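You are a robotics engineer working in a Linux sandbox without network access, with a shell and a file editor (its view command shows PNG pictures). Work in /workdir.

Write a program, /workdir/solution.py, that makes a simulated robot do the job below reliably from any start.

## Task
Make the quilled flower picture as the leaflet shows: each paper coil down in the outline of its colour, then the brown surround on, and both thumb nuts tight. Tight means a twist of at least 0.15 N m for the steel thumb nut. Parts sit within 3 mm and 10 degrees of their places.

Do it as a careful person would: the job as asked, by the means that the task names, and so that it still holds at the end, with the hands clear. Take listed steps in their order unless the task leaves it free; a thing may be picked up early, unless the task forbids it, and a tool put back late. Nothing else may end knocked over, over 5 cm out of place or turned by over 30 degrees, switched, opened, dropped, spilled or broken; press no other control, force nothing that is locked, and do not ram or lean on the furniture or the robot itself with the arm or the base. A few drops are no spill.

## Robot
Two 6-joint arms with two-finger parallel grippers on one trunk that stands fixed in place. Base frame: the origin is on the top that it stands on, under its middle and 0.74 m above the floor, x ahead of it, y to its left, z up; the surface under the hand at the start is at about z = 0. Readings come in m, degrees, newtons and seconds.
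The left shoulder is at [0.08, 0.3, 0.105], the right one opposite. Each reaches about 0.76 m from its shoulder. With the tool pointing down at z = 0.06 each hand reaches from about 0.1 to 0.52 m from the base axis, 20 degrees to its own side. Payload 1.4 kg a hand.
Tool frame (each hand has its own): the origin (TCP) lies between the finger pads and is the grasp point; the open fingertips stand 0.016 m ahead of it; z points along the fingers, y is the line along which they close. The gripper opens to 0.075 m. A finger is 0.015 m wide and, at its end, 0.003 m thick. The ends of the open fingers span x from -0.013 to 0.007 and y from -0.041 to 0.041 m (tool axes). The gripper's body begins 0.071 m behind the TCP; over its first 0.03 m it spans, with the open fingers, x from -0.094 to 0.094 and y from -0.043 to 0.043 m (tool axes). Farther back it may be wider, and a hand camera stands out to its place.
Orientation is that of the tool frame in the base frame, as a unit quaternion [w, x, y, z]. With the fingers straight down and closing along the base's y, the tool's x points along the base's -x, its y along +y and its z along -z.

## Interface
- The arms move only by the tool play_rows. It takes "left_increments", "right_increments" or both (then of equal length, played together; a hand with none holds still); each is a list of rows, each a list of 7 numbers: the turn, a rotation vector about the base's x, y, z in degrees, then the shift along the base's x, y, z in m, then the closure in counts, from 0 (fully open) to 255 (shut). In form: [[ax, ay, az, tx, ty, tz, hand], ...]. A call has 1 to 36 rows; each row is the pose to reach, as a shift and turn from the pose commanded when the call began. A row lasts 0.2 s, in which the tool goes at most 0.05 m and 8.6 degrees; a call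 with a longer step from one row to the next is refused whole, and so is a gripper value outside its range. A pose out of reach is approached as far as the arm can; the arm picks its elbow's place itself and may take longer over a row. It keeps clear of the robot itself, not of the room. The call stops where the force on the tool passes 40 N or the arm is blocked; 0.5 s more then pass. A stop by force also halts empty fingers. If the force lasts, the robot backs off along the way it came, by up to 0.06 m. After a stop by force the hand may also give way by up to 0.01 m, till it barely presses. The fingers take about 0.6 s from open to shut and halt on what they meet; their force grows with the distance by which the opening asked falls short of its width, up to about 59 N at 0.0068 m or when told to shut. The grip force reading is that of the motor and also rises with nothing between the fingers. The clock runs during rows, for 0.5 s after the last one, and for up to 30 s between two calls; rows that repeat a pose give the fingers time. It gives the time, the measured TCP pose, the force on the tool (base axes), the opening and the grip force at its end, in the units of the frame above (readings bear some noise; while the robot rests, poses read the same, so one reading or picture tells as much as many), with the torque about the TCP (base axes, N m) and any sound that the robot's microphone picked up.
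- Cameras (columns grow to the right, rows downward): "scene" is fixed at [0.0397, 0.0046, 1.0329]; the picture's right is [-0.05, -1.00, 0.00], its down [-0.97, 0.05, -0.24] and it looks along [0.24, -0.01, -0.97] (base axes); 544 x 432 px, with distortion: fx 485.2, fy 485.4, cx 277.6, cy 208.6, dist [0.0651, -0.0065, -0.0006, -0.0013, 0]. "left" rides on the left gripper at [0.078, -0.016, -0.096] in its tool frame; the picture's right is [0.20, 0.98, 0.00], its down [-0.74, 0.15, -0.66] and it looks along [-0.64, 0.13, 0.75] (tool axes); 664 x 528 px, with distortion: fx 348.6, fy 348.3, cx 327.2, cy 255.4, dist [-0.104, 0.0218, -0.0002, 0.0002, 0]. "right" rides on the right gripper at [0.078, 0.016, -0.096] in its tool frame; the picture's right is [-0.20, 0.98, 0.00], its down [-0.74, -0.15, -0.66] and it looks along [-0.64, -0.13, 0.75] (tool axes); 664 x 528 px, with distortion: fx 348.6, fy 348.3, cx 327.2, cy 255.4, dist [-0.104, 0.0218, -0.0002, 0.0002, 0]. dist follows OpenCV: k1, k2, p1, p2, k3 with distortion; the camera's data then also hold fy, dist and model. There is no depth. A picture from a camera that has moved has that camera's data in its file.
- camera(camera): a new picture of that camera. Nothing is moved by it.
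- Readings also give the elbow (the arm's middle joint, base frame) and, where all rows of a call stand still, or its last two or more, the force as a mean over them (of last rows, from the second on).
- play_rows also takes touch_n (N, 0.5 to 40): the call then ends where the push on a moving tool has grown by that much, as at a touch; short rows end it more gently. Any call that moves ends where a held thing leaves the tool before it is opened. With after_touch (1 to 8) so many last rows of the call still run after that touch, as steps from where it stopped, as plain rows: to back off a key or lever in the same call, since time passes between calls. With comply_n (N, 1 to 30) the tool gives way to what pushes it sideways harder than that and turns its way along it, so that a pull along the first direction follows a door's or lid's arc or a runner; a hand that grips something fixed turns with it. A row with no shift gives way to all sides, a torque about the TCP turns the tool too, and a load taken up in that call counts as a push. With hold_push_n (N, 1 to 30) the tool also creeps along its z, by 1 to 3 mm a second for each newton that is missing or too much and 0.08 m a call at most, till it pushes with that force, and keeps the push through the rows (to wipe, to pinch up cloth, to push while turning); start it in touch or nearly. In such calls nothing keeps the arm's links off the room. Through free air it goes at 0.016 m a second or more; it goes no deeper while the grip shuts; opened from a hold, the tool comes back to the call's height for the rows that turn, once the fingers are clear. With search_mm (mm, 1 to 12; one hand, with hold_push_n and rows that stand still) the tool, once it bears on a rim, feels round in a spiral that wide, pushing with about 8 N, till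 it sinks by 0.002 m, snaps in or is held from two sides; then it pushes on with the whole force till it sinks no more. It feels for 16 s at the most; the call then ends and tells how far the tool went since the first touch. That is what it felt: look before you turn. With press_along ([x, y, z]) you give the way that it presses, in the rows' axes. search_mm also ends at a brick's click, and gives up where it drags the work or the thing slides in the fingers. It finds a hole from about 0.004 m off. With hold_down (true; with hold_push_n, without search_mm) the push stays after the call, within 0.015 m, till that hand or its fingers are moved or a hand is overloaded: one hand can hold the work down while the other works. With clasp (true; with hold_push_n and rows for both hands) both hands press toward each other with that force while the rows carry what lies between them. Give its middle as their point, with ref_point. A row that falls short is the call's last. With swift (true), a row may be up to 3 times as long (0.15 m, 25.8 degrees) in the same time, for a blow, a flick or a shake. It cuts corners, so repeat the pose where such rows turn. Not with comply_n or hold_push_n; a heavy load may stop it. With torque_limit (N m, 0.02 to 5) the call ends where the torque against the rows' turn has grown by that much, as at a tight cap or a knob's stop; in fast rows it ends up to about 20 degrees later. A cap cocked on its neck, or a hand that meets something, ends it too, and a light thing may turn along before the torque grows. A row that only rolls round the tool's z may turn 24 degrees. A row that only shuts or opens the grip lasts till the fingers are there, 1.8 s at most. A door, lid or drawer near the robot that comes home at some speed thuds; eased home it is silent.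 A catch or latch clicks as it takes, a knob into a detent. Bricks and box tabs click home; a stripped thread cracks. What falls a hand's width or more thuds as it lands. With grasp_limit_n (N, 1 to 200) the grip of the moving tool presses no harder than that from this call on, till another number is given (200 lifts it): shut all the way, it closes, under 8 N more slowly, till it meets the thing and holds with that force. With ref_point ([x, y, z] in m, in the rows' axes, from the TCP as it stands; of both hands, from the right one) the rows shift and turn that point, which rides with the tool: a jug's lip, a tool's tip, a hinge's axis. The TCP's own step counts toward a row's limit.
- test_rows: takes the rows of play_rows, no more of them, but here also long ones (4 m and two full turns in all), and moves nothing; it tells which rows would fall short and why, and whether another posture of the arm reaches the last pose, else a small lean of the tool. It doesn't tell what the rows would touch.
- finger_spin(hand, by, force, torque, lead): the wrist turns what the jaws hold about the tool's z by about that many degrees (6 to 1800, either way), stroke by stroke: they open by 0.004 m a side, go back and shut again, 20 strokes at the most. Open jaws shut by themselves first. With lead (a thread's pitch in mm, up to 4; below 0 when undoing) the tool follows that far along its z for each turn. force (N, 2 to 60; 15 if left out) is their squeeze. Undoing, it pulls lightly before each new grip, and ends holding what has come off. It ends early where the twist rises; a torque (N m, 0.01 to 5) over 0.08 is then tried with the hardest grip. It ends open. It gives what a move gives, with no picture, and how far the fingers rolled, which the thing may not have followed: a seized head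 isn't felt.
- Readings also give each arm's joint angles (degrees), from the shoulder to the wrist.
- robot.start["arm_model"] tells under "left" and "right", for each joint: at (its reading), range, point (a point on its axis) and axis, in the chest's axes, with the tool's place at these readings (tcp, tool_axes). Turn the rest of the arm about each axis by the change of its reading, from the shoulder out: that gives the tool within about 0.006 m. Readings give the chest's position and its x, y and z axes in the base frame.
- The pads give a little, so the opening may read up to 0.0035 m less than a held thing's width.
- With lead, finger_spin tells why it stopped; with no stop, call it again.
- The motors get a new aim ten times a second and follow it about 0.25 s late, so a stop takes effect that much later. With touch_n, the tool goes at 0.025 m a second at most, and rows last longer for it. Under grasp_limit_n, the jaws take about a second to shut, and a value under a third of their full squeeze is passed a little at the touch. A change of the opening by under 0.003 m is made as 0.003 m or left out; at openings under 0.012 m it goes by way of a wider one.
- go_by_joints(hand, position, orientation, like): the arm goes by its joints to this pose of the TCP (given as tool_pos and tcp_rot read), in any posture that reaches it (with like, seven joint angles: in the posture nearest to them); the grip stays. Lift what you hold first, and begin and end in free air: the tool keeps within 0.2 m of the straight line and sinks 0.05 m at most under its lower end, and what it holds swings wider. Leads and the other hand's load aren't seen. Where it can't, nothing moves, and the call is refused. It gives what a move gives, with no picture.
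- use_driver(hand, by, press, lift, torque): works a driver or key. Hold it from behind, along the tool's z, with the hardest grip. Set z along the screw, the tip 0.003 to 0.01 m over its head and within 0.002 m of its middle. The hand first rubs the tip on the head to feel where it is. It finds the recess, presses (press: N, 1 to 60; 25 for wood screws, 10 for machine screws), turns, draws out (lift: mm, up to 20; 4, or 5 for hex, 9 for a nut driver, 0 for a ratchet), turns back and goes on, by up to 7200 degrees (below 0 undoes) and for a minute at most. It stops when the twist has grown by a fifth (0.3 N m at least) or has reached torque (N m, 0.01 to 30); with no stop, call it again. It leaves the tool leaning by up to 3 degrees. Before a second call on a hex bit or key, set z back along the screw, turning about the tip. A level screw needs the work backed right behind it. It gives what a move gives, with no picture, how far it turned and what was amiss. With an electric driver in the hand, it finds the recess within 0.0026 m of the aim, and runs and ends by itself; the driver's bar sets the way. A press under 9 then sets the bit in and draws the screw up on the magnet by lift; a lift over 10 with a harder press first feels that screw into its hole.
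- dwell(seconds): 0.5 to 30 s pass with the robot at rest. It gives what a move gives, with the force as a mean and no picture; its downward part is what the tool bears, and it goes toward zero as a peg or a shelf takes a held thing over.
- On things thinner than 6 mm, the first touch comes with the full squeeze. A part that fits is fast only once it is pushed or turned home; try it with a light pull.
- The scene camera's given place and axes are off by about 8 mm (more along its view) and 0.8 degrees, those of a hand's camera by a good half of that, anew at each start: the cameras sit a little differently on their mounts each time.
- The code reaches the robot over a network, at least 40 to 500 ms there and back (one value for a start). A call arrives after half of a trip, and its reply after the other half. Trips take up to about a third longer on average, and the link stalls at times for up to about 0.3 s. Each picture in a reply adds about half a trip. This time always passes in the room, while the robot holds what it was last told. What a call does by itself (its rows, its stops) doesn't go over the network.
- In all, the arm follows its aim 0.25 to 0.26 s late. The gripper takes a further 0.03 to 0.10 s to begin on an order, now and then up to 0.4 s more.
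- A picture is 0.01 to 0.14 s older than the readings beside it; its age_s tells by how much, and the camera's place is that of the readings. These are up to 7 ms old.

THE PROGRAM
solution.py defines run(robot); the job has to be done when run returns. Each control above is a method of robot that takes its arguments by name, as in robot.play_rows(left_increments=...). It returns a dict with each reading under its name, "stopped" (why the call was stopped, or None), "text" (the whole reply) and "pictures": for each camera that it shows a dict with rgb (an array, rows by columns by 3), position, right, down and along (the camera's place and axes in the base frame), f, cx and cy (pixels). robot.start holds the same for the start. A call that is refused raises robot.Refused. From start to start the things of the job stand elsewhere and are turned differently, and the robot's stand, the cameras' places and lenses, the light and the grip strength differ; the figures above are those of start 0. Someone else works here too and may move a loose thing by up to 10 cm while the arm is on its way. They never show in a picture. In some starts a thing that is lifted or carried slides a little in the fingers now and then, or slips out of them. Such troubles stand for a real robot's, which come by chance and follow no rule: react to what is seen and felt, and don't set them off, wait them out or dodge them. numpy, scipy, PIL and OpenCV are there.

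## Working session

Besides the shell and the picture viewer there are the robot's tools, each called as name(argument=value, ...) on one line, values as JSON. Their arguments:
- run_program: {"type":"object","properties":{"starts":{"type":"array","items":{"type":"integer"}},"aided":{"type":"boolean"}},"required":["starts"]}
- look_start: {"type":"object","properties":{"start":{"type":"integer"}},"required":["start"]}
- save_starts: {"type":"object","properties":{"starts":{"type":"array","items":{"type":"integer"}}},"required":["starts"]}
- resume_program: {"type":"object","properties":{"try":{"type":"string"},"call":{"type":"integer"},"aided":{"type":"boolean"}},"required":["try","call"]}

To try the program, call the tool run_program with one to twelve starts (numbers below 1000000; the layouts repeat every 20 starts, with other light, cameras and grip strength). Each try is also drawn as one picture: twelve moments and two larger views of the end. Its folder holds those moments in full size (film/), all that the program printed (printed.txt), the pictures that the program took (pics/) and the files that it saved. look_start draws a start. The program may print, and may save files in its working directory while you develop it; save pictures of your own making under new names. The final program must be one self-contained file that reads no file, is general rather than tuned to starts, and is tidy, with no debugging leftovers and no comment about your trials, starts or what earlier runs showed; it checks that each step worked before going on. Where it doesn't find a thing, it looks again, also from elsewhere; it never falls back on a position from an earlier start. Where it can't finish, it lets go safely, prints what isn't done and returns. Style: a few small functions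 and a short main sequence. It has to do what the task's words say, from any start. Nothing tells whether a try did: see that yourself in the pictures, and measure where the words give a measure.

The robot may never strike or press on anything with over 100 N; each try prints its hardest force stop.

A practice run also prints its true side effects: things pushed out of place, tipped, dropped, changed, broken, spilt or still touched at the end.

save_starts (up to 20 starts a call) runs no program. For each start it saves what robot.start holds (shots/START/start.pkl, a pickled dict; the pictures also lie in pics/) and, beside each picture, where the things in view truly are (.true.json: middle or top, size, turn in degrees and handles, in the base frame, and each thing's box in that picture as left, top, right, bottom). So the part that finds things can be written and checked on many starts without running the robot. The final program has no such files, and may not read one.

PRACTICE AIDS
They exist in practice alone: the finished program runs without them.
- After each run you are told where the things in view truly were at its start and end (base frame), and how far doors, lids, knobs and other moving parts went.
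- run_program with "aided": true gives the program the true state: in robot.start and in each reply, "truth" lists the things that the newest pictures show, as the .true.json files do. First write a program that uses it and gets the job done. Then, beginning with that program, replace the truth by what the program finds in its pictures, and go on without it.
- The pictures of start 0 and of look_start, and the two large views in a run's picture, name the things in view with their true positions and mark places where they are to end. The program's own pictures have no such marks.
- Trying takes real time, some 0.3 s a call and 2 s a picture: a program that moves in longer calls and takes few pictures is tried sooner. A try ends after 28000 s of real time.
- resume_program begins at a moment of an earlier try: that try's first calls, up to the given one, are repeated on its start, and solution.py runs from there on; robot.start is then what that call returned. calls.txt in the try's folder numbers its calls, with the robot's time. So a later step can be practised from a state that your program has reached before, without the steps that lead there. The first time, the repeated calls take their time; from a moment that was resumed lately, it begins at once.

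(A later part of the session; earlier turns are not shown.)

```bash
cd /workdir && cat src/a_geometry.py src/b_vision.py
```

```text
"""Makes the quilled flower picture: ten coils, the surround, two thumb nuts.

Lengths are in mm and angles in degrees. Poses are 4x4 matrices, often stacks of them. The world
frame lies on the table under the middle of the picture panel, with x away from the robot and z up.
The arms read their own place poorly, so every hand picture is matched to the board's grid and the
flower's outlines, and a Kalman filter learns from that where each hand truly is.
"""
from collections import Counter, namedtuple
from functools import cached_property

import cv2
import numpy as np
from numpy.linalg import inv, norm
from scipy.spatial.transform import Rotation

X, Y, Z = AXES = np.eye(3)
COMPASS = np.column_stack([f(np.arange(20) * np.pi / 10) for f in (np.cos, np.sin)])


# ---------------------------------------------------------------- poses

def pose(place=(0, 0, 0), turn=(0, 0, 0)):
    """Poses from places and rotation vectors."""
    place, turn = np.broadcast_arrays(np.asarray(place, float), np.asarray(turn, float))
    T = np.zeros(place.shape[:-1] + (4, 4))
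    T[..., :3, :3] = Rotation.from_rotvec(np.radians(turn.reshape(-1, 3))).as_matrix().reshape(place.shape + (3,))
    T[..., :3, 3] = place
    T[..., 3, 3] = 1
    return T


def about(axis, angle):
    return pose(turn=np.multiply.outer(angle, axis))


def frame(place, x, y, z):
    T = pose(place)
    T[:3, :3] = Rotation.from_matrix(np.column_stack([x, y, z])).as_matrix()
    return T


def nudge(T, twist):
    """T shifted by twist[:3] and turned about its own origin by twist[3:], both in world axes."""
    twist = np.asarray(twist, float)
    moved = pose(turn=twist[..., 3:]) @ T
    moved[..., :3, 3] = T[..., :3, 3] + twist[..., :3]
    return moved


def gap(T, U):
    """The twist that takes T to U."""
    R = U[..., :3, :3] @ np.swapaxes(T[..., :3, :3], -1, -2)
    turn = Rotation.from_matrix(R.reshape(-1, 3, 3)).as_rotvec(degrees=True)
    return np.concatenate([U[..., :3, 3] - T[..., :3, 3], turn.reshape(R.shape[:-1])], -1)


def carried(T, points):
    return points @ np.swapaxes(T[..., :3, :3], -1, -2) + T[..., None, :3, 3]


def raised(T, height):
    return pose(np.multiply.outer(height, Z)) @ T


def near(T, U, shift, turn):
    twist = gap(T, U)
    return (norm(twist[..., :3], axis=-1) < shift) & (norm(twist[..., 3:], axis=-1) < turn)


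def apart(T, U):
    """The level distance between two poses."""
    return norm((T - U)[:2, 3])


def unit(v):
    return v / (norm(v, axis=-1, keepdims=True) + 1e-12)


def slant(T, direction=Z):
    """The angle between the z axis of T and a direction."""
    return np.degrees(np.arccos(np.clip(T[..., :3, 2] @ direction, -1, 1)))


def yaw_of(T):
    return np.degrees(np.arctan2(T[1, 0], T[0, 0]))


def lattice(*axes):
    return np.stack(np.meshgrid(*axes, indexing="ij"), -1).reshape(-1, len(axes)).astype(float)


def rectangle(x0, x1, y0, y1):
    return np.array([(x0, y0), (x1, y0), (x1, y1), (x0, y1)], float)


def at_height(points, z):
    return np.column_stack([points, np.full(len(points), float(z))])


def closed(polygon):
    return np.vstack([polygon, polygon[:1]])


# ---------------------------------------------------------------- the things of the job

STEP, BRIGHT_LINE, DARK_LINE = (-1, 0, 1), (-.5, 1, -.5), (.5, -1, .5)
HARDEST = 200


def edge(curve, kind, spacing, side=None, flank=0.1):
    """Marks along a curve: a point, one a little ahead, one to the (brighter) side, and the kind."""
    curve = np.asarray(curve, float)
    run = np.r_[0, np.cumsum(norm(np.diff(curve, axis=0), axis=1))]
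    count = max(1, round(run[-1] / spacing))
    stops = (np.arange(count) + .5) * run[-1] / count
    here, ahead = (np.column_stack([np.interp(stops + d, run, c) for c in curve.T]) for d in (0, .2))
    across = unit(np.cross(Z, ahead - here)) if side is None else np.asarray(side)
    return np.stack([here, ahead, here + flank * across, np.tile(kind, (count, 1))], 1)


def dark_disc(centre, radius, z, spacing=.5):
    return edge(closed(at_height(centre + radius * COMPASS[::-1], z)), STEP, spacing)


class Shape:
    """A prism along z whose outline may be pointed at its -x and +x ends; a coil unless said otherwise."""
    handle = np.zeros(3)    # the point that comes between the jaws
    force = 8               # the grip, in N
    floor = 9.5             # how far over its underside the fingertips stay
    depth = 7               # how far it sinks into its place
    clear = .55             # the score with which its face counts as seen

    def __init__(self, length, width, height, points=(.5, .5), turns=0, phase=0, inset=.47):
        self.length, self.width, self.height, self.points = length, width, height, points
        self.turns, self.phase, self.inset = turns, phase, inset
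        self.round = length == width
        self.belly = length / 2 * (points[0] - points[1]) / sum(points)
        self.twists = np.arange(0, 360, 30 if self.round else 180 if points[0] == points[1] else 360)
        ring = self.outline(np.arange(24) * np.pi / 12)
        self.corners = np.vstack([at_height(ring, -height / 2), at_height(ring, height / 2)])
        self.parts = [self.corners]
        self.feet = self.corners[:24]

    def outline(self, t, inset=0.0):
        a, b = self.points
        bulge = ((1 + np.cos(t)) * (a + b) / (2 * a)) ** a * ((1 - np.cos(t)) * (a + b) / (2 * b)) ** b
        return np.column_stack([(self.length / 2 - inset) * np.cos(t),
                                (self.width / 2 - inset) * np.sign(np.sin(t)) * bulge])

    def rim(self, offset):
        """The 14-sided wall that stands round a coil on the panel."""
        corners = self.outline(np.arange(14) * np.pi / 7)
        normals = unit(np.roll(corners, -1, 0) - corners)[:, ::-1] * (1, -1)
        mitres = unit(normals + np.roll(normals, 1, 0))
        return corners + offset * mitres / (mitres * normals).sum(1, keepdims=True)

    def face(self, side):
        """Marks along the spiral of the upper (1) or lower (-1) face."""
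        t = np.linspace(.6, self.turns - .4, 400)
        spiral = self.outline(self.phase + 2 * np.pi * t, self.inset) * (.06 + .94 * t / self.turns)[:, None]
        return edge(at_height(spiral, side * self.height / 2), BRIGHT_LINE, self.width / 20, flank=.9)


class Nut(Shape):
    force, floor, depth, clear = HARDEST, 4, 6, .62

    def __init__(self, diameter, height):
        super().__init__(diameter, diameter, height)
        self.feet = at_height(3 * COMPASS, -height / 2)

    def face(self, side):
        """Marks round the hole and round the face, for a picture of edge strength."""
        return np.vstack([edge(at_height(closed(radius * COMPASS), side * self.height / 2), BRIGHT_LINE, spacing, flank=1)
                          for radius, spacing in ((3.2, .6), (12, 1.2))])


BOARD_TOP, BATTEN_TOP, PANEL_TOP, RIM_TOP, SURROUND_TOP, STUD_TOP = 16, 24, 28, 35, 40, 52
BOARD, PANEL = rectangle(-120, 210, -400, 400), rectangle(-105, 105, -115, 115)
WINDOW = rectangle(-89, 89, -90, 90)
STUDS = np.array([(0, 103.), (0, -103.)])


class Surround:
    """The brown frame; it is held by a side bar, across the first of its two holes."""
    feet = at_height(STUDS, -6)
    handle, force, width, round, clear = at_height(STUDS, 0)[0], HARDEST, 25, False, .5
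    parts = [np.vstack([at_height(rectangle(*bar), z) for z in (-6, 6)]) for bar in
             ((-105, -89, -115, 115), (89, 105, -115, 115), (-105, 105, -115, -90), (-105, 105, 90, 115))]
    corners = at_height(np.vstack([lattice((-97, 97), np.arange(-108, 109, 6)),
                                   lattice(np.r_[-94:-9:6, 10:95:6], (-103, 103))]), -6)


CENTRE = Shape(24, 24, 17, turns=4)
PETAL = Shape(40, 24, 17, (.835, .477), turns=4, phase=np.pi, inset=.85)
LEAF = Shape(46, 18, 17, (.58, .58), turns=3, inset=.4)
BUD = Shape(18, 18, 17, turns=3)
NUT, SURROUND = Nut(24.4, 14), Surround()
SHAPES = dict(yellow=CENTRE, orange=PETAL, red=PETAL, blue=PETAL, purple=PETAL, pink=PETAL,
              green=LEAF, teal=BUD, steel=NUT, brown=SURROUND)


class Place:
    """Where a part belongs on the panel."""

    def __init__(self, colour, x, y, yaw=0.0, out=0.0, foot=PANEL_TOP):
        self.colour, self.shape = colour, SHAPES[colour]
        self.pose = pose((x, y, foot + self.shape.height / 2), yaw * Z) @ pose(out * X)


FLOWER = [Place("yellow", 20, 0, 90),
          Place("orange", 20, 0, -72, 41.5), Place("red", 20, 0, 0, 41.5), Place("blue", 20, 0, 72, 41.5),
          Place("purple", 20, 0, 144, 41.5), Place("pink", 20, 0, -144, 41.5),
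          Place("green", -61.5, -31.06, -70), Place("green", -61.5, 31.06, 70),
          Place("teal", -24.3, -66.1, 90), Place("teal", -24.3, 66.1, 90)]
NUTS = [Place("steel", *stud, foot=STUD_TOP - NUT.depth) for stud in STUDS]
HOME = pose((0, 0, (PANEL_TOP + SURROUND_TOP) / 2))
STEMS = [((5, 0), (-85.5, 0)), ((-45, 0), (-28, 55)), ((-45, 0), (-28, -55))]


def rim_of(place, offset, z):
    return at_height(carried(place.pose, at_height(place.shape.rim(offset), 0))[:, :2], z)


GRID = [((x, -385), (x, 385)) for x in range(-105, 196, 50)] + [((-105, y), (195, y)) for y in range(-375, 376, 50)]
GRID_MARKS = np.vstack([edge(at_height(np.array(line) - .4, BOARD_TOP), BRIGHT_LINE, 6.25, flank=.8) for line in GRID])
PANEL_MARKS = np.vstack([edge(closed(at_height(PANEL, PANEL_TOP)), STEP, 5)]
                        + [edge(at_height(np.array(line), PANEL_TOP), DARK_LINE, 4, flank=2) for line in STEMS]
                        + [edge(closed(rim_of(place, 3, RIM_TOP)), STEP, 3.5) for place in FLOWER])


# ---------------------------------------------------------------- the hand

TIP = 15.7
FINGER = ((0, 2.9), (6, 3.8), (12, 4.8), (20, 6.3), (30, 9), (40, 18), (55, 31), (72, 35))


def finger(side, opening):
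    """Points on a finger in the tool frame; FINGER gives its thickness by the height over its tip."""
    return np.array([(x, side * (opening / 2 + y), TIP - h) for h, thick in FINGER for y in (0, thick)
                     for x in np.linspace(-6 - .77 * min(h, 60), 6.1 - .6 * max(y - 9, 0), 3 + h // 12)])


def finger_marks(opening):
    """The finger edges that the hand's camera sees against the background."""
    marks, h = [], np.linspace(1, 30, 8)
    for s in (1, -1):
        y = s * opening / 2
        outer = np.column_stack([6.1 + 0 * h, y + s * (2.84 + .139 * h + .0015 * h * h), TIP - h])
        marks += [edge(outer, STEP, 2, s * Y), edge([(-6.8, y, TIP - 1), (-29.1, y, TIP - 30)], STEP, 2.5, -s * Y),
                  edge([(4.5, y, TIP), (-4.5, y, TIP)], STEP, 1.8, -s * Y),
                  edge([(6.1, y + s * .8, TIP), (6.1, y + s * 2, TIP)], STEP, .4, Z)]
    return np.vstack(marks)


PALM = lattice(np.linspace(-94, 14, 5), np.linspace(-62, 62, 6), (-50, -95))
WRIST = lattice((-80, -44, -8), (-36, 0, 36), (-140, -200))
LENS = lattice((45, 76, 106), (-30, 0, 30), (-88, -126))


def hand(opening):
    return np.vstack([finger(1, opening), finger(-1, opening), PALM, WRIST, LENS])


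# ---------------------------------------------------------------- pictures

HUES = dict(red=(340, 369, .6), pink=(8, 45, .16), purple=(41, 100, .35), blue=(110, 162, .3), teal=(162, 205, .35),
            green=(205, 260, .35), yellow=(260, 303, .68), orange=(300, 340, .66))
BOARD_CHROMA, SURROUND_REDNESS = np.array([.2, -.16]), .27


def sample(image, pixels):
    if not pixels.size:
        return np.zeros(pixels.shape[:-1] + image.shape[2:])
    flat = np.ascontiguousarray(pixels, np.float32).reshape(-1, pixels.shape[-2], 2)
    found = cv2.remap(image, flat, None, cv2.INTER_LINEAR, borderMode=cv2.BORDER_REPLICATE)
    return found.reshape(pixels.shape[:-1] + image.shape[2:])


def disc(diameter):
    return cv2.getStructuringElement(cv2.MORPH_ELLIPSE, (int(diameter) | 1,) * 2)


class View:
    """A picture, its camera's pose, and a mask of what the hand hides in it."""

    def __init__(self, picture, tint=(0, 0)):
        self.rgb = np.asarray(picture["rgb"], np.float32)
        self.log = np.log(self.rgb + 20)
        self.grey = np.log(self.rgb.mean(2) + 10)
        self.pose = frame(1000 * np.array(picture["position"]), picture["right"], picture["down"], picture["along"])
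        self.focal = np.array([picture["f"], picture.get("fy", picture["f"])])
        self.middle = np.array([picture["cx"], picture["cy"]])
        self.distortion = np.array(picture.get("dist", np.zeros(5)), float)
        self.hidden = np.zeros(self.grey.shape, np.uint8)
        soft = np.log(cv2.GaussianBlur(self.rgb, (0, 0), .7) + 8)
        self.tint = np.asarray(tint, np.float32)
        self.chroma = soft[..., ::2] - soft[..., 1:2] - self.tint

    @cached_property
    def redness(self):
        excess = self.rgb[..., 0] + 8 - np.exp(SURROUND_REDNESS + self.tint[0]) * (self.rgb[..., 1] + 8)
        return cv2.GaussianBlur(excess, (0, 0), 1) / 50

    @cached_property
    def edges(self):
        slopes = np.concatenate([cv2.Sobel(self.log, -1, 1, 0), cv2.Sobel(self.log, -1, 0, 1)], -1)
        return np.log(norm(slopes, axis=-1) + .25)

    @cached_property
    def vividness(self):
        """The strength of each pixel's colour, allowing for glare."""
        return (norm(self.chroma, axis=-1) * np.interp(self.grey, (4.5, 5.2), (1, 1.25))).astype(np.float32)

    def project(self, points, camera=None):
        local = carried(inv(self.pose if camera is None else camera), points)
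        flat = np.clip(local[..., :2] / np.maximum(local[..., 2:], 1), -4, 4)
        k1, k2, p1, p2, k3 = self.distortion
        r2 = np.minimum((flat * flat).sum(-1, keepdims=True), 2.5)
        bent = flat * (1 + r2 * (k1 + r2 * (k2 + r2 * k3)) + 2 * (flat * (p2, p1)).sum(-1, keepdims=True))
        return (bent + r2 * (p2, p1)) * self.focal + self.middle

    def rays(self, pixels):
        flat = cv2.undistortPoints(((np.asarray(pixels, float) - self.middle) / self.focal).reshape(-1, 1, 2),
                                   np.eye(3), self.distortion)
        return at_height(flat[:, 0], 1) @ self.pose[:3, :3].T

    def on_level(self, pixels, z):
        rays = self.rays(pixels)
        return self.pose[:3, 3] + rays * ((z - self.pose[2, 3]) / np.minimum(rays[:, 2], -1e-3))[:, None]

    def scale(self, point):
        """Pixels per mm at a point."""
        return self.focal[0] / max((point - self.pose[:3, 3]) @ self.pose[:3, 2], 40)

    def sees(self, points, border=5):
        pixels = self.project(points)
        inside = ((pixels > border) & (pixels < np.array(self.grey.shape[::-1]) - border)).all(-1)
        return inside & (sample(self.hidden, pixels) == 0)

    def cover(self, mask, points, margin):
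        """Paints the convex hull of the points into a mask."""
        hull = cv2.convexHull(np.round(self.project(points)).astype(np.int32))
        cv2.fillConvexPoly(mask, hull, 1)
        cv2.polylines(mask, [hull], True, 1, max(1, int(2 * margin)))

    def coloured(self, colour, enough=1.0):
        """A mask of a colour; HUES gives its range of hue and its least strength."""
        low, high, least = np.minimum(HUES[colour], (np.inf, np.inf, enough))
        hue = cv2.phase(*cv2.split(self.chroma), angleInDegrees=True)
        strong = self.vividness > least + np.interp(self.grey, (3.4, 4.5), (.3, 0))
        return (((hue - low) % 360 < high - low) & strong & (self.hidden == 0)).astype(np.uint8)


def blobs(mask, thinnest):
    """The pixels of each patch of a mask, without specks and lines."""
    mask = cv2.morphologyEx(mask, cv2.MORPH_CLOSE, disc(thinnest))
    count, labels = cv2.connectedComponents(cv2.morphologyEx(mask, cv2.MORPH_OPEN, disc(thinnest)))
    return [np.argwhere(labels == i)[:, ::-1] for i in range(1, count)]


# ---------------------------------------------------------------- fitting models to pictures

def spread(shift, turn):
    return np.diag(np.r_[np.broadcast_to(shift, 3), np.broadcast_to(turn, 3)].astype(float))


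def settle(misses, start, doubt, guess=None, rounds=6, soft=2.0):
    """Robust Gauss-Newton on poses near their starts; doubt is a root of the prior covariance.

    Gives the poses, their steps from the start in units of doubt, those steps' covariance and the cost."""
    step = np.zeros(start.shape[:-2] + (6,)) if guess is None else guess
    probes = np.vstack([np.zeros(6), .01 * np.eye(6)])
    for _ in range(rounds):
        miss = misses(nudge(start[..., None, :, :], (step[..., None, :] + probes) @ np.swapaxes(doubt, -1, -2)))
        slope = (miss[..., 1:, :] - miss[..., :1, :]) / .01
        weighted = slope / (1 + (miss[..., :1, :] / soft) ** 2)
        covariance = inv(weighted @ np.swapaxes(slope, -1, -2) + np.eye(6))
        step = step - (covariance @ (weighted @ miss[..., 0, :, None] + step[..., None]))[..., 0]
    best = nudge(start, (doubt @ step[..., None])[..., 0])
    cost = soft ** 2 * np.log1p((misses(best) / soft) ** 2).sum(-1) + (step ** 2).sum(-1)
    return best, step, covariance, cost


def profiles(image, pixels, kinds, reach):
    """How well each mark matches the picture at a row of offsets across it."""
    normal = unit(pixels[1] - pixels[0])[:, ::-1] * (-1, 1)
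    flank = ((pixels[2] - pixels[0]) * normal).sum(1)
    normal *= np.where(flank < 0, -1, 1)[:, None]
    offsets = np.arange(-2 * round(reach), 2 * round(reach) + 1) / 2
    across = offsets + np.multiply.outer([-1, 0, 1], np.abs(flank) + 1)[..., None]
    values = sample(image, pixels[0][:, None] + across[..., None] * normal[:, None])
    match = (values * kinds.T[..., None]).sum(0)
    return normal, offsets, match, match - np.abs(kinds[:, 1:2] * (values[0] - values[2])) / 2


def best_shift(normal, offsets, strength):
    """The picture shift under which most marks find their like."""
    ticks = np.arange(-offsets[-1], offsets[-1] + .1, max(1, offsets[-1] / 14))
    shifts = lattice(ticks, ticks)
    shifts = shifts[norm(shifts, axis=1) <= offsets[-1]]
    table = cv2.GaussianBlur(np.clip(strength, 0, .4), (0, 1), 1 + offsets[-1] / 6)
    columns = np.round(2 * (shifts @ normal.T + offsets[-1])).astype(int)
    return shifts[table[np.arange(len(normal)), columns].sum(1).argmax()]


Fit = namedtuple("Fit", "pose covariance found score")


def track(image, project, marks, start, doubt, reach, window=3):
    """Fits a pose so that project(pose, points) lays the marks onto the picture's edges and lines."""
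    best, step, rows = start, None, np.arange(len(marks))
    for stage, span in enumerate((reach + window, window, 3, 2)):
        pixels = np.stack([project(best, marks[:, i]) for i in range(3)])
        normal, offsets, match, strength = profiles(image, pixels, marks[:, 3], span)
        expected = normal @ best_shift(normal, offsets, strength) if stage == 0 else np.zeros(len(marks))
        near = np.abs(offsets - expected[:, None]) <= min(window, span)
        peak = np.clip(np.where(near, match, -9).argmax(1), 1, len(offsets) - 2)
        before, top, after = (match[rows, peak + i] for i in (-1, 0, 1))
        offset = offsets[peak] + np.clip((after - before) / (4 * (2 * top - before - after) + 1e-6), -.5, .5)
        found = (strength[rows, peak] > .07) & (top >= np.maximum(before, after))
        weight = found / (.3 * np.sqrt(max(1, found.sum() / 80)) * (2.5, 1.5, 1, 1)[stage])
        aim = pixels[0] + offset[:, None] * normal
        best, step, covariance, _ = settle(lambda T: ((project(T, marks[:, 0]) - aim) * normal).sum(-1) * weight,
                                           start, doubt, step, 3, weight.max() * (2.5, 1, .6, .5)[stage] + 1e-6)
    pixels = np.stack([project(best, marks[:, i]) for i in range(3)])
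    found &= np.abs(((pixels[0] - aim) * normal).sum(-1)) < .8
    match = profiles(image, pixels, marks[:, 3], 0)[2]
    return Fit(best, doubt @ covariance @ doubt.T, found, np.tanh(match / .25).mean())


def track_thing(view, marks, start, doubt, reach, image=None, window=2):
    """Fits the pose of a thing by those of its marks that are in sight."""
    seen = view.sees(carried(start, marks[:, 0]))
    if seen.sum() < 25:
        return Fit(start, doubt @ doubt.T, np.zeros(1, bool), 0.0)
    return track(view.grey if image is None else image, lambda T, points: view.project(carried(T, points)),
                 marks[seen], start, doubt, reach * view.scale(start[:3, 3]), window)


def track_face(view, shape, start, doubt, reach):
    """Fits the face that is in sight; a spiral also matches a turn off, so several reaches are tried."""
    side = np.sign(start[:3, 2] @ (view.pose[:3, 3] - start[:3, 3]))
    image = view.edges if shape is NUT else view.grey
    return best_fit(track_thing(view, shape.face(side), start, doubt, share * reach, image) for share in (0, .4, 1))


def best_fit(fits):
    return max(fits, key=lambda fit: fit.score)


def find_flower(view):
    """The camera's pose in the world from the flower's coloured patches, or None."""
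    patches = []
    for colour in HUES:
        for blob in blobs(view.coloured(colour, .45), 4 * view.scale(np.zeros(3)) + 1):
            spot = view.on_level(blob.mean(0), RIM_TOP)[0]
            if 60 < len(blob) / view.scale(spot) ** 2 < 1100:
                patches += [(spot[:2] - place.pose[:2, 3], place.pose[:3, 3] - 5 * Z, blob.mean(0))
                            for place in FLOWER if place.colour == colour]
    if not patches:
        return None
    origins, places, pixels = map(np.array, zip(*patches))
    agree = max(norm(origins[:, None] - origins, axis=2) < 20, key=sum)
    if agree.sum() < 6:
        return None
    start = pose(-np.r_[np.median(origins[agree], 0), 0]) @ view.pose
    noise = view.scale(np.r_[origins[agree][0], PANEL_TOP])

    def misses(T):
        return (view.project(places[agree], T) - pixels[agree]).reshape(T.shape[:-2] + (-1,)) / noise

    return settle(misses, start, spread(25, 4))[0]
```

```bash
cd /workdir && cat src/c_arm.py src/d_things.py
```

```text
# ---------------------------------------------------------------- what stands in the way

class Ground:
    """A height map of the bench."""
    CELL, CORNER = 2, np.array([-600, -950])

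    def __init__(self):
        self.map = np.zeros((600, 950), np.float32)

    def add(self, points, top, margin=0):
        cells = np.round((np.asarray(points)[:, :2] - self.CORNER) / self.CELL).astype(np.int32)
        hull = cv2.convexHull(np.ascontiguousarray(cells[:, ::-1]))
        mask = cv2.fillConvexPoly(np.zeros(self.map.shape, np.uint8), hull, 1)
        if margin:
            cv2.polylines(mask, [hull], True, 1, round(2 * margin / self.CELL))
        np.maximum(self.map, top, out=self.map, where=mask > 0)

    def height(self, points):
        cells = np.round((points[..., :2] - self.CORNER) / self.CELL).astype(int)
        return self.map[cells[..., 0].clip(0, self.map.shape[0] - 1), cells[..., 1].clip(0, self.map.shape[1] - 1)]

    def clearance(self, T, points):
        points = carried(T, points)
        return (points[..., 2] - self.height(points)).min(-1)

    def hides(self, points, eye):
        rays = eye - points
        over = points + np.multiply.outer([1.5, 4, 7, 11, 16, 22, 30], rays / np.maximum(rays[:, 2:], 1))
        return (self.height(over) > over[..., 2]).any(0)

    def hit(self, view, pixel, above):
        """Where a pixel's ray first comes within a height of the ground."""
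        ray = view.rays(pixel)[0]
        heights = np.arange(min(300, view.pose[2, 3] - 20), -1, -1.)
        points = view.pose[:3, 3] + np.outer((heights - view.pose[2, 3]) / min(ray[2], -.05), ray)
        return points[np.argmax(heights <= self.height(points) + above)]


def in_sight(marks, view, ground, distance):
    eye = view.pose[:3, 3]
    marks = marks[view.sees(marks[:, 0]) & (norm(marks[:, 0] - eye, axis=1) < distance)]
    return marks[~ground.hides(marks[:, 0], eye)]


# ---------------------------------------------------------------- the arms

UPPER_ARM, FOREARM, ELBOW_BEND = 264, 252.3, 13.76
CHAIN = (((0, 0, 0), 2, 0), ((20, 0, 0), 1, 0), ((0, 0, UPPER_ARM), 1, -ELBOW_BEND), ((0, 0, FOREARM), 1, ELBOW_BEND),
         ((0, 0, 73.7), 0, -90), ((0, 0, 0), 2, 0))
FLANGE = pose((44, 0, 166.7))
LOWEST, HIGHEST = np.array([(-110, -52, 25, -88, 2, -118), (110, 118, 156, 88, 178, 118)])
DOWN = about(Y, 180)
FULL_OPENING, SHUT, CRUISE = 75, 255, 76


class Setback(Exception):
    """A step did not go as planned; the job goes on from what is seen then."""


def links(root, joints):
    chain = [np.broadcast_to(root, joints.shape[:-1] + (4, 4))]
    for i, (offset, axis, zero) in enumerate(CHAIN):
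        chain.append(chain[-1] @ pose(offset, np.multiply.outer(joints[..., i] + zero, AXES[axis])))
    return chain + [chain[-1] @ FLANGE]


def joints_for(tool):
    """The joint angles for tool poses in the arm's own frame, and their least room to a limit."""
    wrist = tool @ inv(FLANGE)
    swing = np.arctan2(wrist[..., 1, 3], wrist[..., 0, 3])
    M = about(Z, -np.degrees(swing)) @ wrist
    pitch = np.arctan2(M[..., 0, 2], M[..., 2, 2]) % (2 * np.pi)
    out, up = M[..., 0, 3] - 20 - 73.7 * np.sin(pitch), M[..., 2, 3] - 73.7 * np.cos(pitch)
    bend = np.arccos(np.clip((out ** 2 + up ** 2 - UPPER_ARM ** 2 - FOREARM ** 2) / (2 * UPPER_ARM * FOREARM), -1, 1))
    lean = np.arctan2(out, up) - np.arctan2(FOREARM * np.sin(bend), UPPER_ARM + FOREARM * np.cos(bend))
    joints = np.degrees(np.stack([swing, lean, bend, pitch - lean - bend, np.arccos(np.clip(M[..., 1, 2], -1, 1)),
                                  np.arctan2(M[..., 1, 0], M[..., 1, 1])], -1)) + (0, 0, ELBOW_BEND, -ELBOW_BEND, 0, 0)
    return joints, np.minimum(joints - LOWEST, HIGHEST - joints).min(-1)


class Arm:
    """An arm with its camera, and a filter for the gap between its readings and its true pose.

    The filter holds a twist of each link, each joint's sag and backlash, and a passing error of the tool."""
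    LINK_DOUBT = [(20, 20, 8, .7, .7, 1.5)] + [np.r_[2, 2, 2, .3 + 2.7 * AXES[axis]] for _, axis, _ in CHAIN]
    PASSING = np.array([.6, .6, .6, .15, .15, .15])

    def __init__(self, robot, side, base):
        self.robot, self.side, self.base = robot, side, base
        self.outward = 1 if side == "left" else -1
        self.root, self.neighbour = (base @ pose((60, y * self.outward, 105)) for y in (300, -300))
        self.state = np.zeros(60)
        self.covariance = np.diag(np.r_[np.ravel(self.LINK_DOUBT), [.57] * 6, [.17] * 6, self.PASSING] ** 2)
        self.joints, self.backlash = None, np.zeros(6)
        self.closure, self.tint, self.parked, self.load = 0, np.zeros(2), False, None
        self.trim, self.dead_ends = np.zeros(6), []
        self.take_readings(robot.start)
        self.mount = inv(self.read) @ base @ View(robot.start["pictures"][side]).pose
        self.mount_covariance = spread(4.5, .35) ** 2

    def take_readings(self, reply):
        w, x, y, z = reply[self.side + "_tcp_rot"]
        turn = Rotation.from_quat([x, y, z, w]).as_rotvec(degrees=True)
        self.aim = self.read = self.base @ pose(1000 * np.array(reply[self.side + "_tool_pos"]), turn)
        self.opening = 1000 * reply[self.side + "_grip_width"]
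        joints = np.delete(reply[self.side + "_joint angles"], 2)
        if self.side == "left":
            joints = joints * (-1, 1, 1, 1, -1, -1) + (0, 0, 0, 0, 180, 0)
        if self.joints is not None:
            self.backlash = np.clip(self.backlash + (joints - self.joints) / .2, -1, 1)
            self.forget(.15 + norm(joints - self.joints) / 25)
        self.joints, self.reply = joints, reply

    def forget(self, amount):
        keep = np.r_[np.ones(54), np.full(6, np.exp(-amount))]
        self.state *= keep
        self.covariance *= np.outer(keep, keep)
        self.covariance[54:, 54:] += np.diag((1 - keep[-1] ** 2) * self.PASSING ** 2)

    def effects(self, joints):
        """How each entry of the filter's state twists the tool."""
        *chain, tool = links(self.root, joints)
        twists = np.zeros(joints.shape[:-1] + (7, 6, 6))
        for i, link in enumerate(chain):
            twists[..., i, :3, :3] = twists[..., i, 3:, 3:] = link[..., :3, :3]
            twists[..., i, :3, 3:] = np.radians(np.cross(link[..., :3, :3], (tool - link)[..., :3, 3:], axis=-2))
        jacobian = np.stack([twists[..., i + 1, :, 3 + axis] for i, (_, axis, _) in enumerate(CHAIN)], -1)
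        masses = ((1.2, chain[2], chain[3], 2), (1, chain[3], chain[4], 3), (.5, chain[5], chain[5], 4),
                  (.9, chain[6], tool, 6))
        torque = np.stack([sum(-.0098 * kg * np.cross(jacobian[..., 3:, j], ((a + b) / 2 - chain[j + 1])[..., :3, 3])[..., 2]
                               for kg, a, b, link in masses if link > j) for j in range(6)], -1)
        return np.concatenate([*np.moveaxis(twists, -3, 0), jacobian * torque[..., None, :], jacobian * self.backlash,
                               np.broadcast_to(np.eye(6), jacobian.shape)], -1)

    @property
    def tool(self):
        return nudge(self.read, self.effects(self.joints) @ self.state)

    def solve(self, tool):
        """The readings and joint angles that truly give these tool poses, and the room to the limits."""
        read = tool
        for _ in range(3):
            joints = joints_for(inv(self.root) @ read)[0]
            read = nudge(tool, -self.effects(joints) @ self.state)
        return (read,) + joints_for(inv(self.root) @ read)

    # ---- looking

    def picture(self):
        view = View(self.robot.camera(camera=self.side)["pictures"][self.side], self.tint)
        self.place_camera(view)
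        return view

    def place_camera(self, view):
        view.pose, view.hidden[:] = self.mount, 0
        for points in finger(1, self.opening), finger(-1, self.opening):
            for part in points[points[:, 2] >= TIP - 30], points[points[:, 2] <= TIP - 30]:
                view.cover(view.hidden, part, 2.5)
        view.cover(view.hidden, lattice((-3, -90), (-55, 55), (-61, -95)), 2)
        view.pose = self.tool @ self.mount

    def measure_mount(self, view):
        """Finds where the camera truly sits on the hand, from the fingers' outline."""
        best = best_fit(track(view.log[..., 0], lambda T, points: view.project(points, T), finger_marks(self.opening),
                              self.mount @ pose(depth * Z), np.linalg.cholesky(self.mount_covariance), 40)
                        for depth in np.arange(-2, 3) * np.sqrt(self.mount_covariance[2, 2]))
        if best.found.mean() < .6:
            return False
        self.mount, self.mount_covariance = best.pose, best.covariance + spread(.3, .02) ** 2
        self.place_camera(view)
        return True

    def locate_camera(self, view, landmarks, ground, start=None):
        """Matches the landmarks in a picture and teaches the filter; tells whether that worked."""
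        tool, effects = self.tool, self.effects(self.joints)
        expected = effects @ self.covariance @ effects.T
        fit = Fit(tool if start is None else start, expected, np.zeros(1, bool), 0)
        for reach in np.clip(8 + 5 * np.sqrt(np.trace(expected[:3, :3])), 12, 40), 12, 12:
            view.pose = fit.pose @ self.mount
            marks = in_sight(landmarks, view, ground, 450)
            if len(marks) < 40 or fit.found.mean() > .7:
                break
            fit = track(view.log[..., 2], lambda T, points: view.project(points, T @ self.mount), marks, fit.pose,
                        np.linalg.cholesky(expected), reach, 5)
        worked = fit.found.sum() > 30 and fit.found.mean() > .45
        if worked:
            gain = self.covariance @ effects.T @ inv(expected)
            self.state += gain @ gap(tool, fit.pose)
            self.covariance -= gain @ (expected - fit.covariance) @ gain.T
        view.pose = self.tool @ self.mount
        return worked

    # ---- moving

    def play(self, reads, **options):
        """Plays rows toward these readings; False where a torque limit ended them."""
        twists, axes = gap(self.aim, np.array(reads)), self.base[:3, :3]
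        rows = np.column_stack([twists[:, 3:] @ axes, twists[:, :3] @ axes / 1000, np.full(len(reads), self.closure)])
        try:
            reply = self.robot.play_rows(**{self.side + "_increments": rows.tolist()}, **options)
        except self.robot.Refused as refusal:
            raise Setback(f"a move was refused: {refusal}") from None
        self.take_readings(reply)
        stopped = reply["stopped"] or "out of reach" * ("out of reach" in reply["text"])
        if stopped:
            self.trim = np.zeros(6)
            if "torque" in stopped:
                return False
            raise Setback(f"the {self.side} arm stopped: {stopped}")
        self.aim = reads[-1]
        return True

    def follow(self, path, pace):
        """Goes through tool poses in straight legs of at most pace mm a row; an end not reached is noted."""
        rows, self.parked = [self.aim], False
        for read, step in zip(self.solve(np.array(path))[0], np.broadcast_to(pace, len(path))):
            twist = gap(rows[-1], read)
            count = int(max(norm(twist[:3]) / step, norm(twist[3:]) / 7.5)) + 1
            rows.extend(nudge(rows[-1], np.outer(np.arange(1, count + 1) / count, twist)))
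        self.dead_ends.append(path[-1])
        for part in np.array_split(np.array(rows[1:] + rows[-1:]), (len(rows) + 22) // 23):
            self.play(part)
        self.dead_ends.pop()

    def adjust_trim(self):
        """Shifts all later commands by a part of what the free tool has stayed off the last one."""
        short = gap(self.aim, self.read)
        change = .35 * short / max(1, norm(short[:3]) / 3)
        if norm((self.trim + change)[:3]) < 5:
            self.aim, self.trim = nudge(self.aim, change), self.trim + change

    def glide(self, tool, pace=8):
        """A straight move through free air."""
        self.follow([tool], pace)
        self.adjust_trim()

    def press(self, tool):
        """A slow straight move that may end in touch."""
        self.follow([tool], 4)

    def lifted(self, tools):
        """The poses raised to cruising height, leaning outward as far as the reach demands."""
        tools = raised(tools, np.maximum(0, CRUISE - (tools @ pose(TIP * Z))[:, 2, 3]))
        axes = unit(np.cross((tools - self.root)[:, :3, 3], Z))
        options = nudge(tools, np.multiply.outer(np.arange(0, 31, 3), np.hstack([0 * axes, axes])))
        return options[np.minimum(self.solve(options)[2], 2).argmax(0), np.arange(len(tools))]

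    def rise(self):
        self.glide(self.lifted(self.tool[None])[0])

    def route(self, stations):
        """Tool poses along straight lines between joint angles."""
        joints = np.vstack([np.linspace(a, b, int(np.abs(b - a).sum() / 14) + 2)[1:]
                            for a, b in zip(stations, stations[1:])])
        return self.lifted(nudge(links(self.root, joints)[-1], self.effects(joints) @ self.state))

    def travel(self, tool, ground, opening=None):
        """Rises, crosses at cruising height, drawn in if something is in the way, and comes down."""
        if opening is not None:
            self.set_opening(opening)
        ends = self.lifted(np.array([self.tool, tool]))
        first, last = self.solve(ends)[1]
        tucked = [np.array([end[0], 0, 95, 78, 90, end[5]]) for end in (first, last)]
        routes = [self.route([first, *via, last]) for via in ([], tucked[:1], tucked[1:], tucked)]
        points = hand(max(self.opening, opening or 0))
        route = max(routes, key=lambda tools: min(ground.clearance(tools, points).min(), 0))
        self.follow([ends[0], *route, tool], [12] + [35] * len(route) + [12])
        self.adjust_trim()

    def set_opening(self, opening):
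        """Sets the opening for the next move."""
        self.closure = SHUT * (1 - min(opening / FULL_OPENING, 1))

    def open_to(self, opening):
        self.set_opening(opening)
        self.play([self.aim] * 2)

    def grip(self, force, width):
        self.closure = SHUT
        self.play([self.aim] * 3, grasp_limit_n=force)
        if not width - 7 < self.opening < width + 4:
            raise Setback("the part isn't properly between the fingers")


# ---------------------------------------------------------------- finding the parts

class Thing:
    """A part; rough until a hand has seen it close. While it is carried, held is its pose in the tool."""

    def __init__(self, colour, T, rough=True):
        self.colour, self.shape, self.pose, self.rough, self.held = colour, SHAPES[colour], T, rough, None

    @property
    def corners(self):
        return carried(self.pose, self.shape.corners)

    @property
    def upright(self):
        return slant(self.pose) < 50


FLIP = about(X, 180)
LEANS = pose(turn=at_height(np.vstack([12 * COMPASS[::4], 25 * COMPASS[::2]]), 0))


def resting(shape, T, level):
    """The poses lowered until the shape stands on a level."""
    return raised(T, level - carried(T, shape.corners)[..., 2].min(-1))


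def fit_outline(view, shape, blob, unknown, ground):
    """Distinct resting poses whose silhouettes fit a blob, each with its misfit and doubt, the best first."""
    extent = (blob @ COMPASS.T).max(0) + .3
    may_go_on = sample(cv2.dilate(unknown, disc(7)), blob[(blob @ COMPASS.T).argmax(0)]) > 0
    middle = (blob.min(0) + blob.max(0)) / 2
    spot = ground.hit(view, middle, shape.height / 2)
    noise = .4 + .25 * view.scale(spot)

    def misses(T):
        over = (view.project(carried(T, shape.corners)) @ COMPASS.T).max(-2) - extent
        return over * np.where(over > 0, np.where(may_go_on, .15, .6), 1) / noise

    yaws = about(Z, np.arange(0, 360, 30))
    turns = np.vstack([yaws[:1 if shape.round else 12], yaws @ about(X, 90) @ about(Z, 2 * shape.belly)])
    levels = np.unique(ground.height(spot + at_height(lattice((-14, 0, 14), (-14, 0, 14)), 0)))
    starts = np.vstack([resting(shape, pose(view.on_level(middle, level + 10)[0]) @ turns, level) for level in levels])
    options = []
    for penalty, sink, lean in ((0, .3, .7), (30, 4, 20))[:len(levels)]:
        poses, _, _, costs = settle(misses, starts, spread((8, 8, sink), (lean, lean, 20)), rounds=7, soft=3)
        sunk = ground.clearance(poses, .6 * shape.corners) - .2 * shape.height
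        costs += penalty + np.minimum((sunk / (2 + sink)) ** 2, 30)
        for _ in range(3):
            best = poses[costs.argmin()]
            options.append((costs.min(), best, spread((1, 1, sink), (lean / 2, lean / 2, 3))))
            costs[norm(carried(poses, shape.corners)[:, :, None] - carried(best, shape.corners), axis=3)
                  .min(2).max(1) < 2.5] = np.inf
    return sorted((option for option in options if option[0] < np.inf), key=lambda option: option[0])


def fit_spiral(view, shape, T, doubt, reach):
    """Fits a coil's face both ways up, as given and flipped; the way its spiral runs tells which is right."""
    starts = T @ about(Z, shape.twists[::2 if shape.round else 1])
    return [best_fit(track_face(view, shape, start @ flip, doubt, reach) for start in starts) for flip in (np.eye(4), FLIP)]


def fit_coil(view, shape, blob, unknown, ground, top=Z):
    """A blob's best pose and its misfit; where the spiral doesn't tell, the upper face is the one nearer to top."""
    options, judged = fit_outline(view, shape, blob, unknown, ground), []
    for cost, T, doubt in options:
        T = T if T[:3, 2] @ top > 0 else T @ FLIP
        if view.scale(T[:3, 3]) > 1 and cost < options[0][0] + 100:
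            facing = np.clip((abs(T[:3, 2] @ unit(view.pose[:3, 3] - T[:3, 3])) - .2) / .3, 0, 1)
            given, flipped = fit_spiral(view, shape, T, doubt, 2.5)
            fit = flipped if flipped.score > max(given.score + .1, .3) else given
            cost -= 250 * facing * (fit.score - .3)
            T = fit.pose if fit.score > .3 else T
        judged.append((cost, T))
    return min(judged, key=lambda option: option[0])


def nut_faces(view, ground, centre, radius):
    """Places near a centre where a grey disc with a black hole lies, the clearest first."""
    xs, ys = (np.arange(-r - 12, r + 12, 1.5) + c for c, r in zip(centre[:2], np.broadcast_to(radius, 2)))
    points = at_height(lattice(xs, ys), centre[2]).reshape(len(xs), len(ys), 3)
    pixels = view.project(points)
    grey, tinge = sample(view.grey, pixels), norm(sample(view.chroma, pixels), axis=-1)
    ring = np.round(5.2 * COMPASS[::2]).astype(int)
    greys, tinges = (np.array([np.roll(image, step, (0, 1)) for step in ring]) for image in (grey, tinge))
    score = (np.minimum(np.sort(greys, 0)[1] - cv2.blur(grey, (2, 2)), .7) - 2 * greys.std(0)
             - 2 * np.maximum(tinges.mean(0) - .15, 0) - 2 * np.maximum(np.median(grey) - .35 - greys.mean(0), 0))
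    score = cv2.GaussianBlur(score, (0, 0), .6) - .02 * grey + .1
    peaks = (score == cv2.dilate(score, disc(15))) & (score > .25) & view.sees(points)
    return [ground.hit(view, pixels[i, j], NUT.height) - NUT.height / 2 * Z
            for i, j in sorted(np.argwhere(peaks), key=lambda peak: -score[tuple(peak)])]


def fit_nut(view, ground, was):
    """The pose of a nut that lies flat or leans about where it was, or None."""
    spots = sorted(nut_faces(view, ground, was[:3, 3] + 7 * Z, 25), key=lambda spot: norm(spot - was[:3, 3]))
    for start in pose(spots + [was[:3, 3]]):
        fit = track_face(view, NUT, start, spread((3, 3, 0), 0), 8)
        if fit.score < .8:
            leaning = best_fit(track_face(view, NUT, start @ lean, spread(3, (10, 10, 0)), 8) for lean in LEANS)
            fit = best_fit([fit, leaning]) if slant(leaning.pose) > 8 else fit
        if fit.score > NUT.clear:
            return fit.pose
    return None


def fit_again(view, shape, T, ground):
    """Refits a face near a pose; what lies about flat on the ground is taken to lie just so."""
    flat = pose(T[:3, 3], yaw_of(T) * Z)
    height = ground.clearance(flat, .7 * shape.corners) - .15 * shape.height
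    if slant(T) < 7 and abs(height) < 3.5:
        return track_face(view, shape, raised(flat, -height), spread((2, 2, 0), (0, 0, 4)), 5)
    return track_face(view, shape, T, spread((2, 2, .7), (1, 1, 4)), 5)


def fit_place(view, shape, home):
    """The pose of a nut on its stud or a coil in its outline, or None; and whether it sits as it should."""
    if shape is NUT:
        fit = best_fit(track_face(view, NUT, raised(home, -sunk), spread((.3, .3, 2), 0), 2) for sunk in (0, 3, 6))
        return (fit.pose, True) if fit.score > NUT.clear else (None, False)
    askew = np.vstack([resting(shape, home @ LEANS, PANEL_TOP), raised(home, [shape.depth])])
    for starts in home[None], askew, home[None] @ FLIP:
        starts = (starts[:, None] @ about(Z, shape.twists[::2 if shape.round else 1])).reshape(-1, 4, 4)
        fit = best_fit(track_face(view, shape, start, spread(3, (6, 6, 15)), 5) for start in starts)
        if fit.score > shape.clear:
            face, due = (carried(T, shape.height / 2 * Z[None]) for T in (fit.pose, home))
            aside = norm(view.on_level(view.project(face), due[0, 2]) - due)
            return fit.pose, slant(fit.pose) < 6.5 and aside < 2.2 and fit.pose[2, 3] < home[2, 3] + 4.5
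    return None, False


def track_surround(view, start, doubt, reach, from_y=-np.inf):
    """Fits the surround's silhouette, which is redder than all that lies round it."""
    eye, marks = (inv(start) @ view.pose)[:2, 3], []
    for polygon in PANEL, WINDOW[::-1]:
        for a, b in zip(polygon, np.roll(polygon, -1, 0)):
            wall_shows = np.linalg.det([b - a, eye - a]) < 0
            marks += [edge(at_height([a, b], -6 if wall_shows else 6), STEP, 3, flank=.5)] * int(min(a[1], b[1]) > from_y)
    return track_thing(view, np.vstack(marks), start, doubt, reach, view.redness, 3)


def fit_surround(view, ground, was):
    """The surround's pose, or None; where it lies about flat on what is under it, it is taken to lie just so."""
    doubt, shifts = spread(4, 1.5), pose(lattice((-7, 0, 7), (-7, 0, 7), [0]))
    fit = best_fit(track_surround(view, start, doubt, 5) for start in shifts @ was)
    if fit.found.mean() < .55:
        turns = pose(turn=lattice(*[np.arange(-7.5, 8, 2.5)] * 2, [0])) @ about(Z, yaw_of(was))
        starts = (pose(lattice(was[0, 3:], was[1, 3:], np.arange(22, 60, 6)))[:, None] @ turns).reshape(-1, 4, 4)
        starts = starts[np.abs(ground.clearance(starts, SURROUND.corners) - 10) < 15]
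        fit = best_fit([fit] + [track_surround(view, start, doubt, 12) for start in starts])
    fit = track_surround(view, fit.pose, doubt, 2)
    flat = pose(fit.pose[:3, 3], yaw_of(fit.pose) * Z)
    height = ground.clearance(flat, SURROUND.corners)
    if abs(height) < 3.5 and slant(fit.pose) < 2.5:
        fit = track_surround(view, raised(flat, -height), spread((1, 1, 0), (0, 0, .5)), 2)
    note("surround", fit.found.mean(), fit.score, gap(np.eye(4), fit.pose))
    return fit.pose if fit.found.mean() > .4 else None


def fit_bar(view, was):
    """Fits the surround from close by: its place by the first hole, its turn by that hole's bar."""
    hole = track_thing(view, dark_disc(STUDS[0], 3.8, 6), was, spread((1.5, .7, 0), 0), 5)
    start, doubt = hole.pose if hole.score > .7 else was, np.zeros((6, 6))
    doubt[:, 5] = np.r_[start[:3, :3] @ np.radians(np.cross(SURROUND.handle, Z)), start[:3, 2]] / 2
    fit = track_surround(view, start, doubt, 3, from_y=0)
    note("  bar", hole.score, fit.found.mean(), gap(was, start)[:2], gap(was, fit.pose)[3:].round(2).tolist())
    return fit._replace(score=max(hole.score, fit.found.mean()))


def find_surround(view):
    """The surround's pose from a picture of the whole bench, or None."""
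    cells = at_height(lattice(np.arange(-320, 320, 4), np.arange(-560, 560, 4)), 30).reshape(160, -1, 3)
    redness = sample(view.chroma, view.project(cells))[..., 0] - SURROUND_REDNESS
    redness = (np.where(redness < .25, redness.clip(-.06, .06), -.06) * view.sees(cells)).astype(np.float32)
    yaws, matches = np.arange(-90, 90, 3), []
    for turn in about(Z, yaws):
        local = np.abs(at_height(lattice(*[np.arange(-172, 173, 4)] * 2), 0) @ turn[:3, :2]).reshape(87, 87, 2)
        wood, band = ((local < PANEL[2] + wide).all(2) & (local > WINDOW[2] - wide).any(2) for wide in (0, 12))
        matches.append(cv2.filter2D(redness, -1, wood / wood.sum() - (band & ~wood) / (band & ~wood).sum()))
    k, i, j = np.unravel_index(np.argmax(matches), np.shape(matches))
    fit = track_surround(view, pose(cells[i, j], yaws[k] * Z), spread((4, 4, 1), (.3, .3, 2)), 5)
    return fit.pose if matches[k][i, j] > .03 and fit.found.mean() > .3 else None
```

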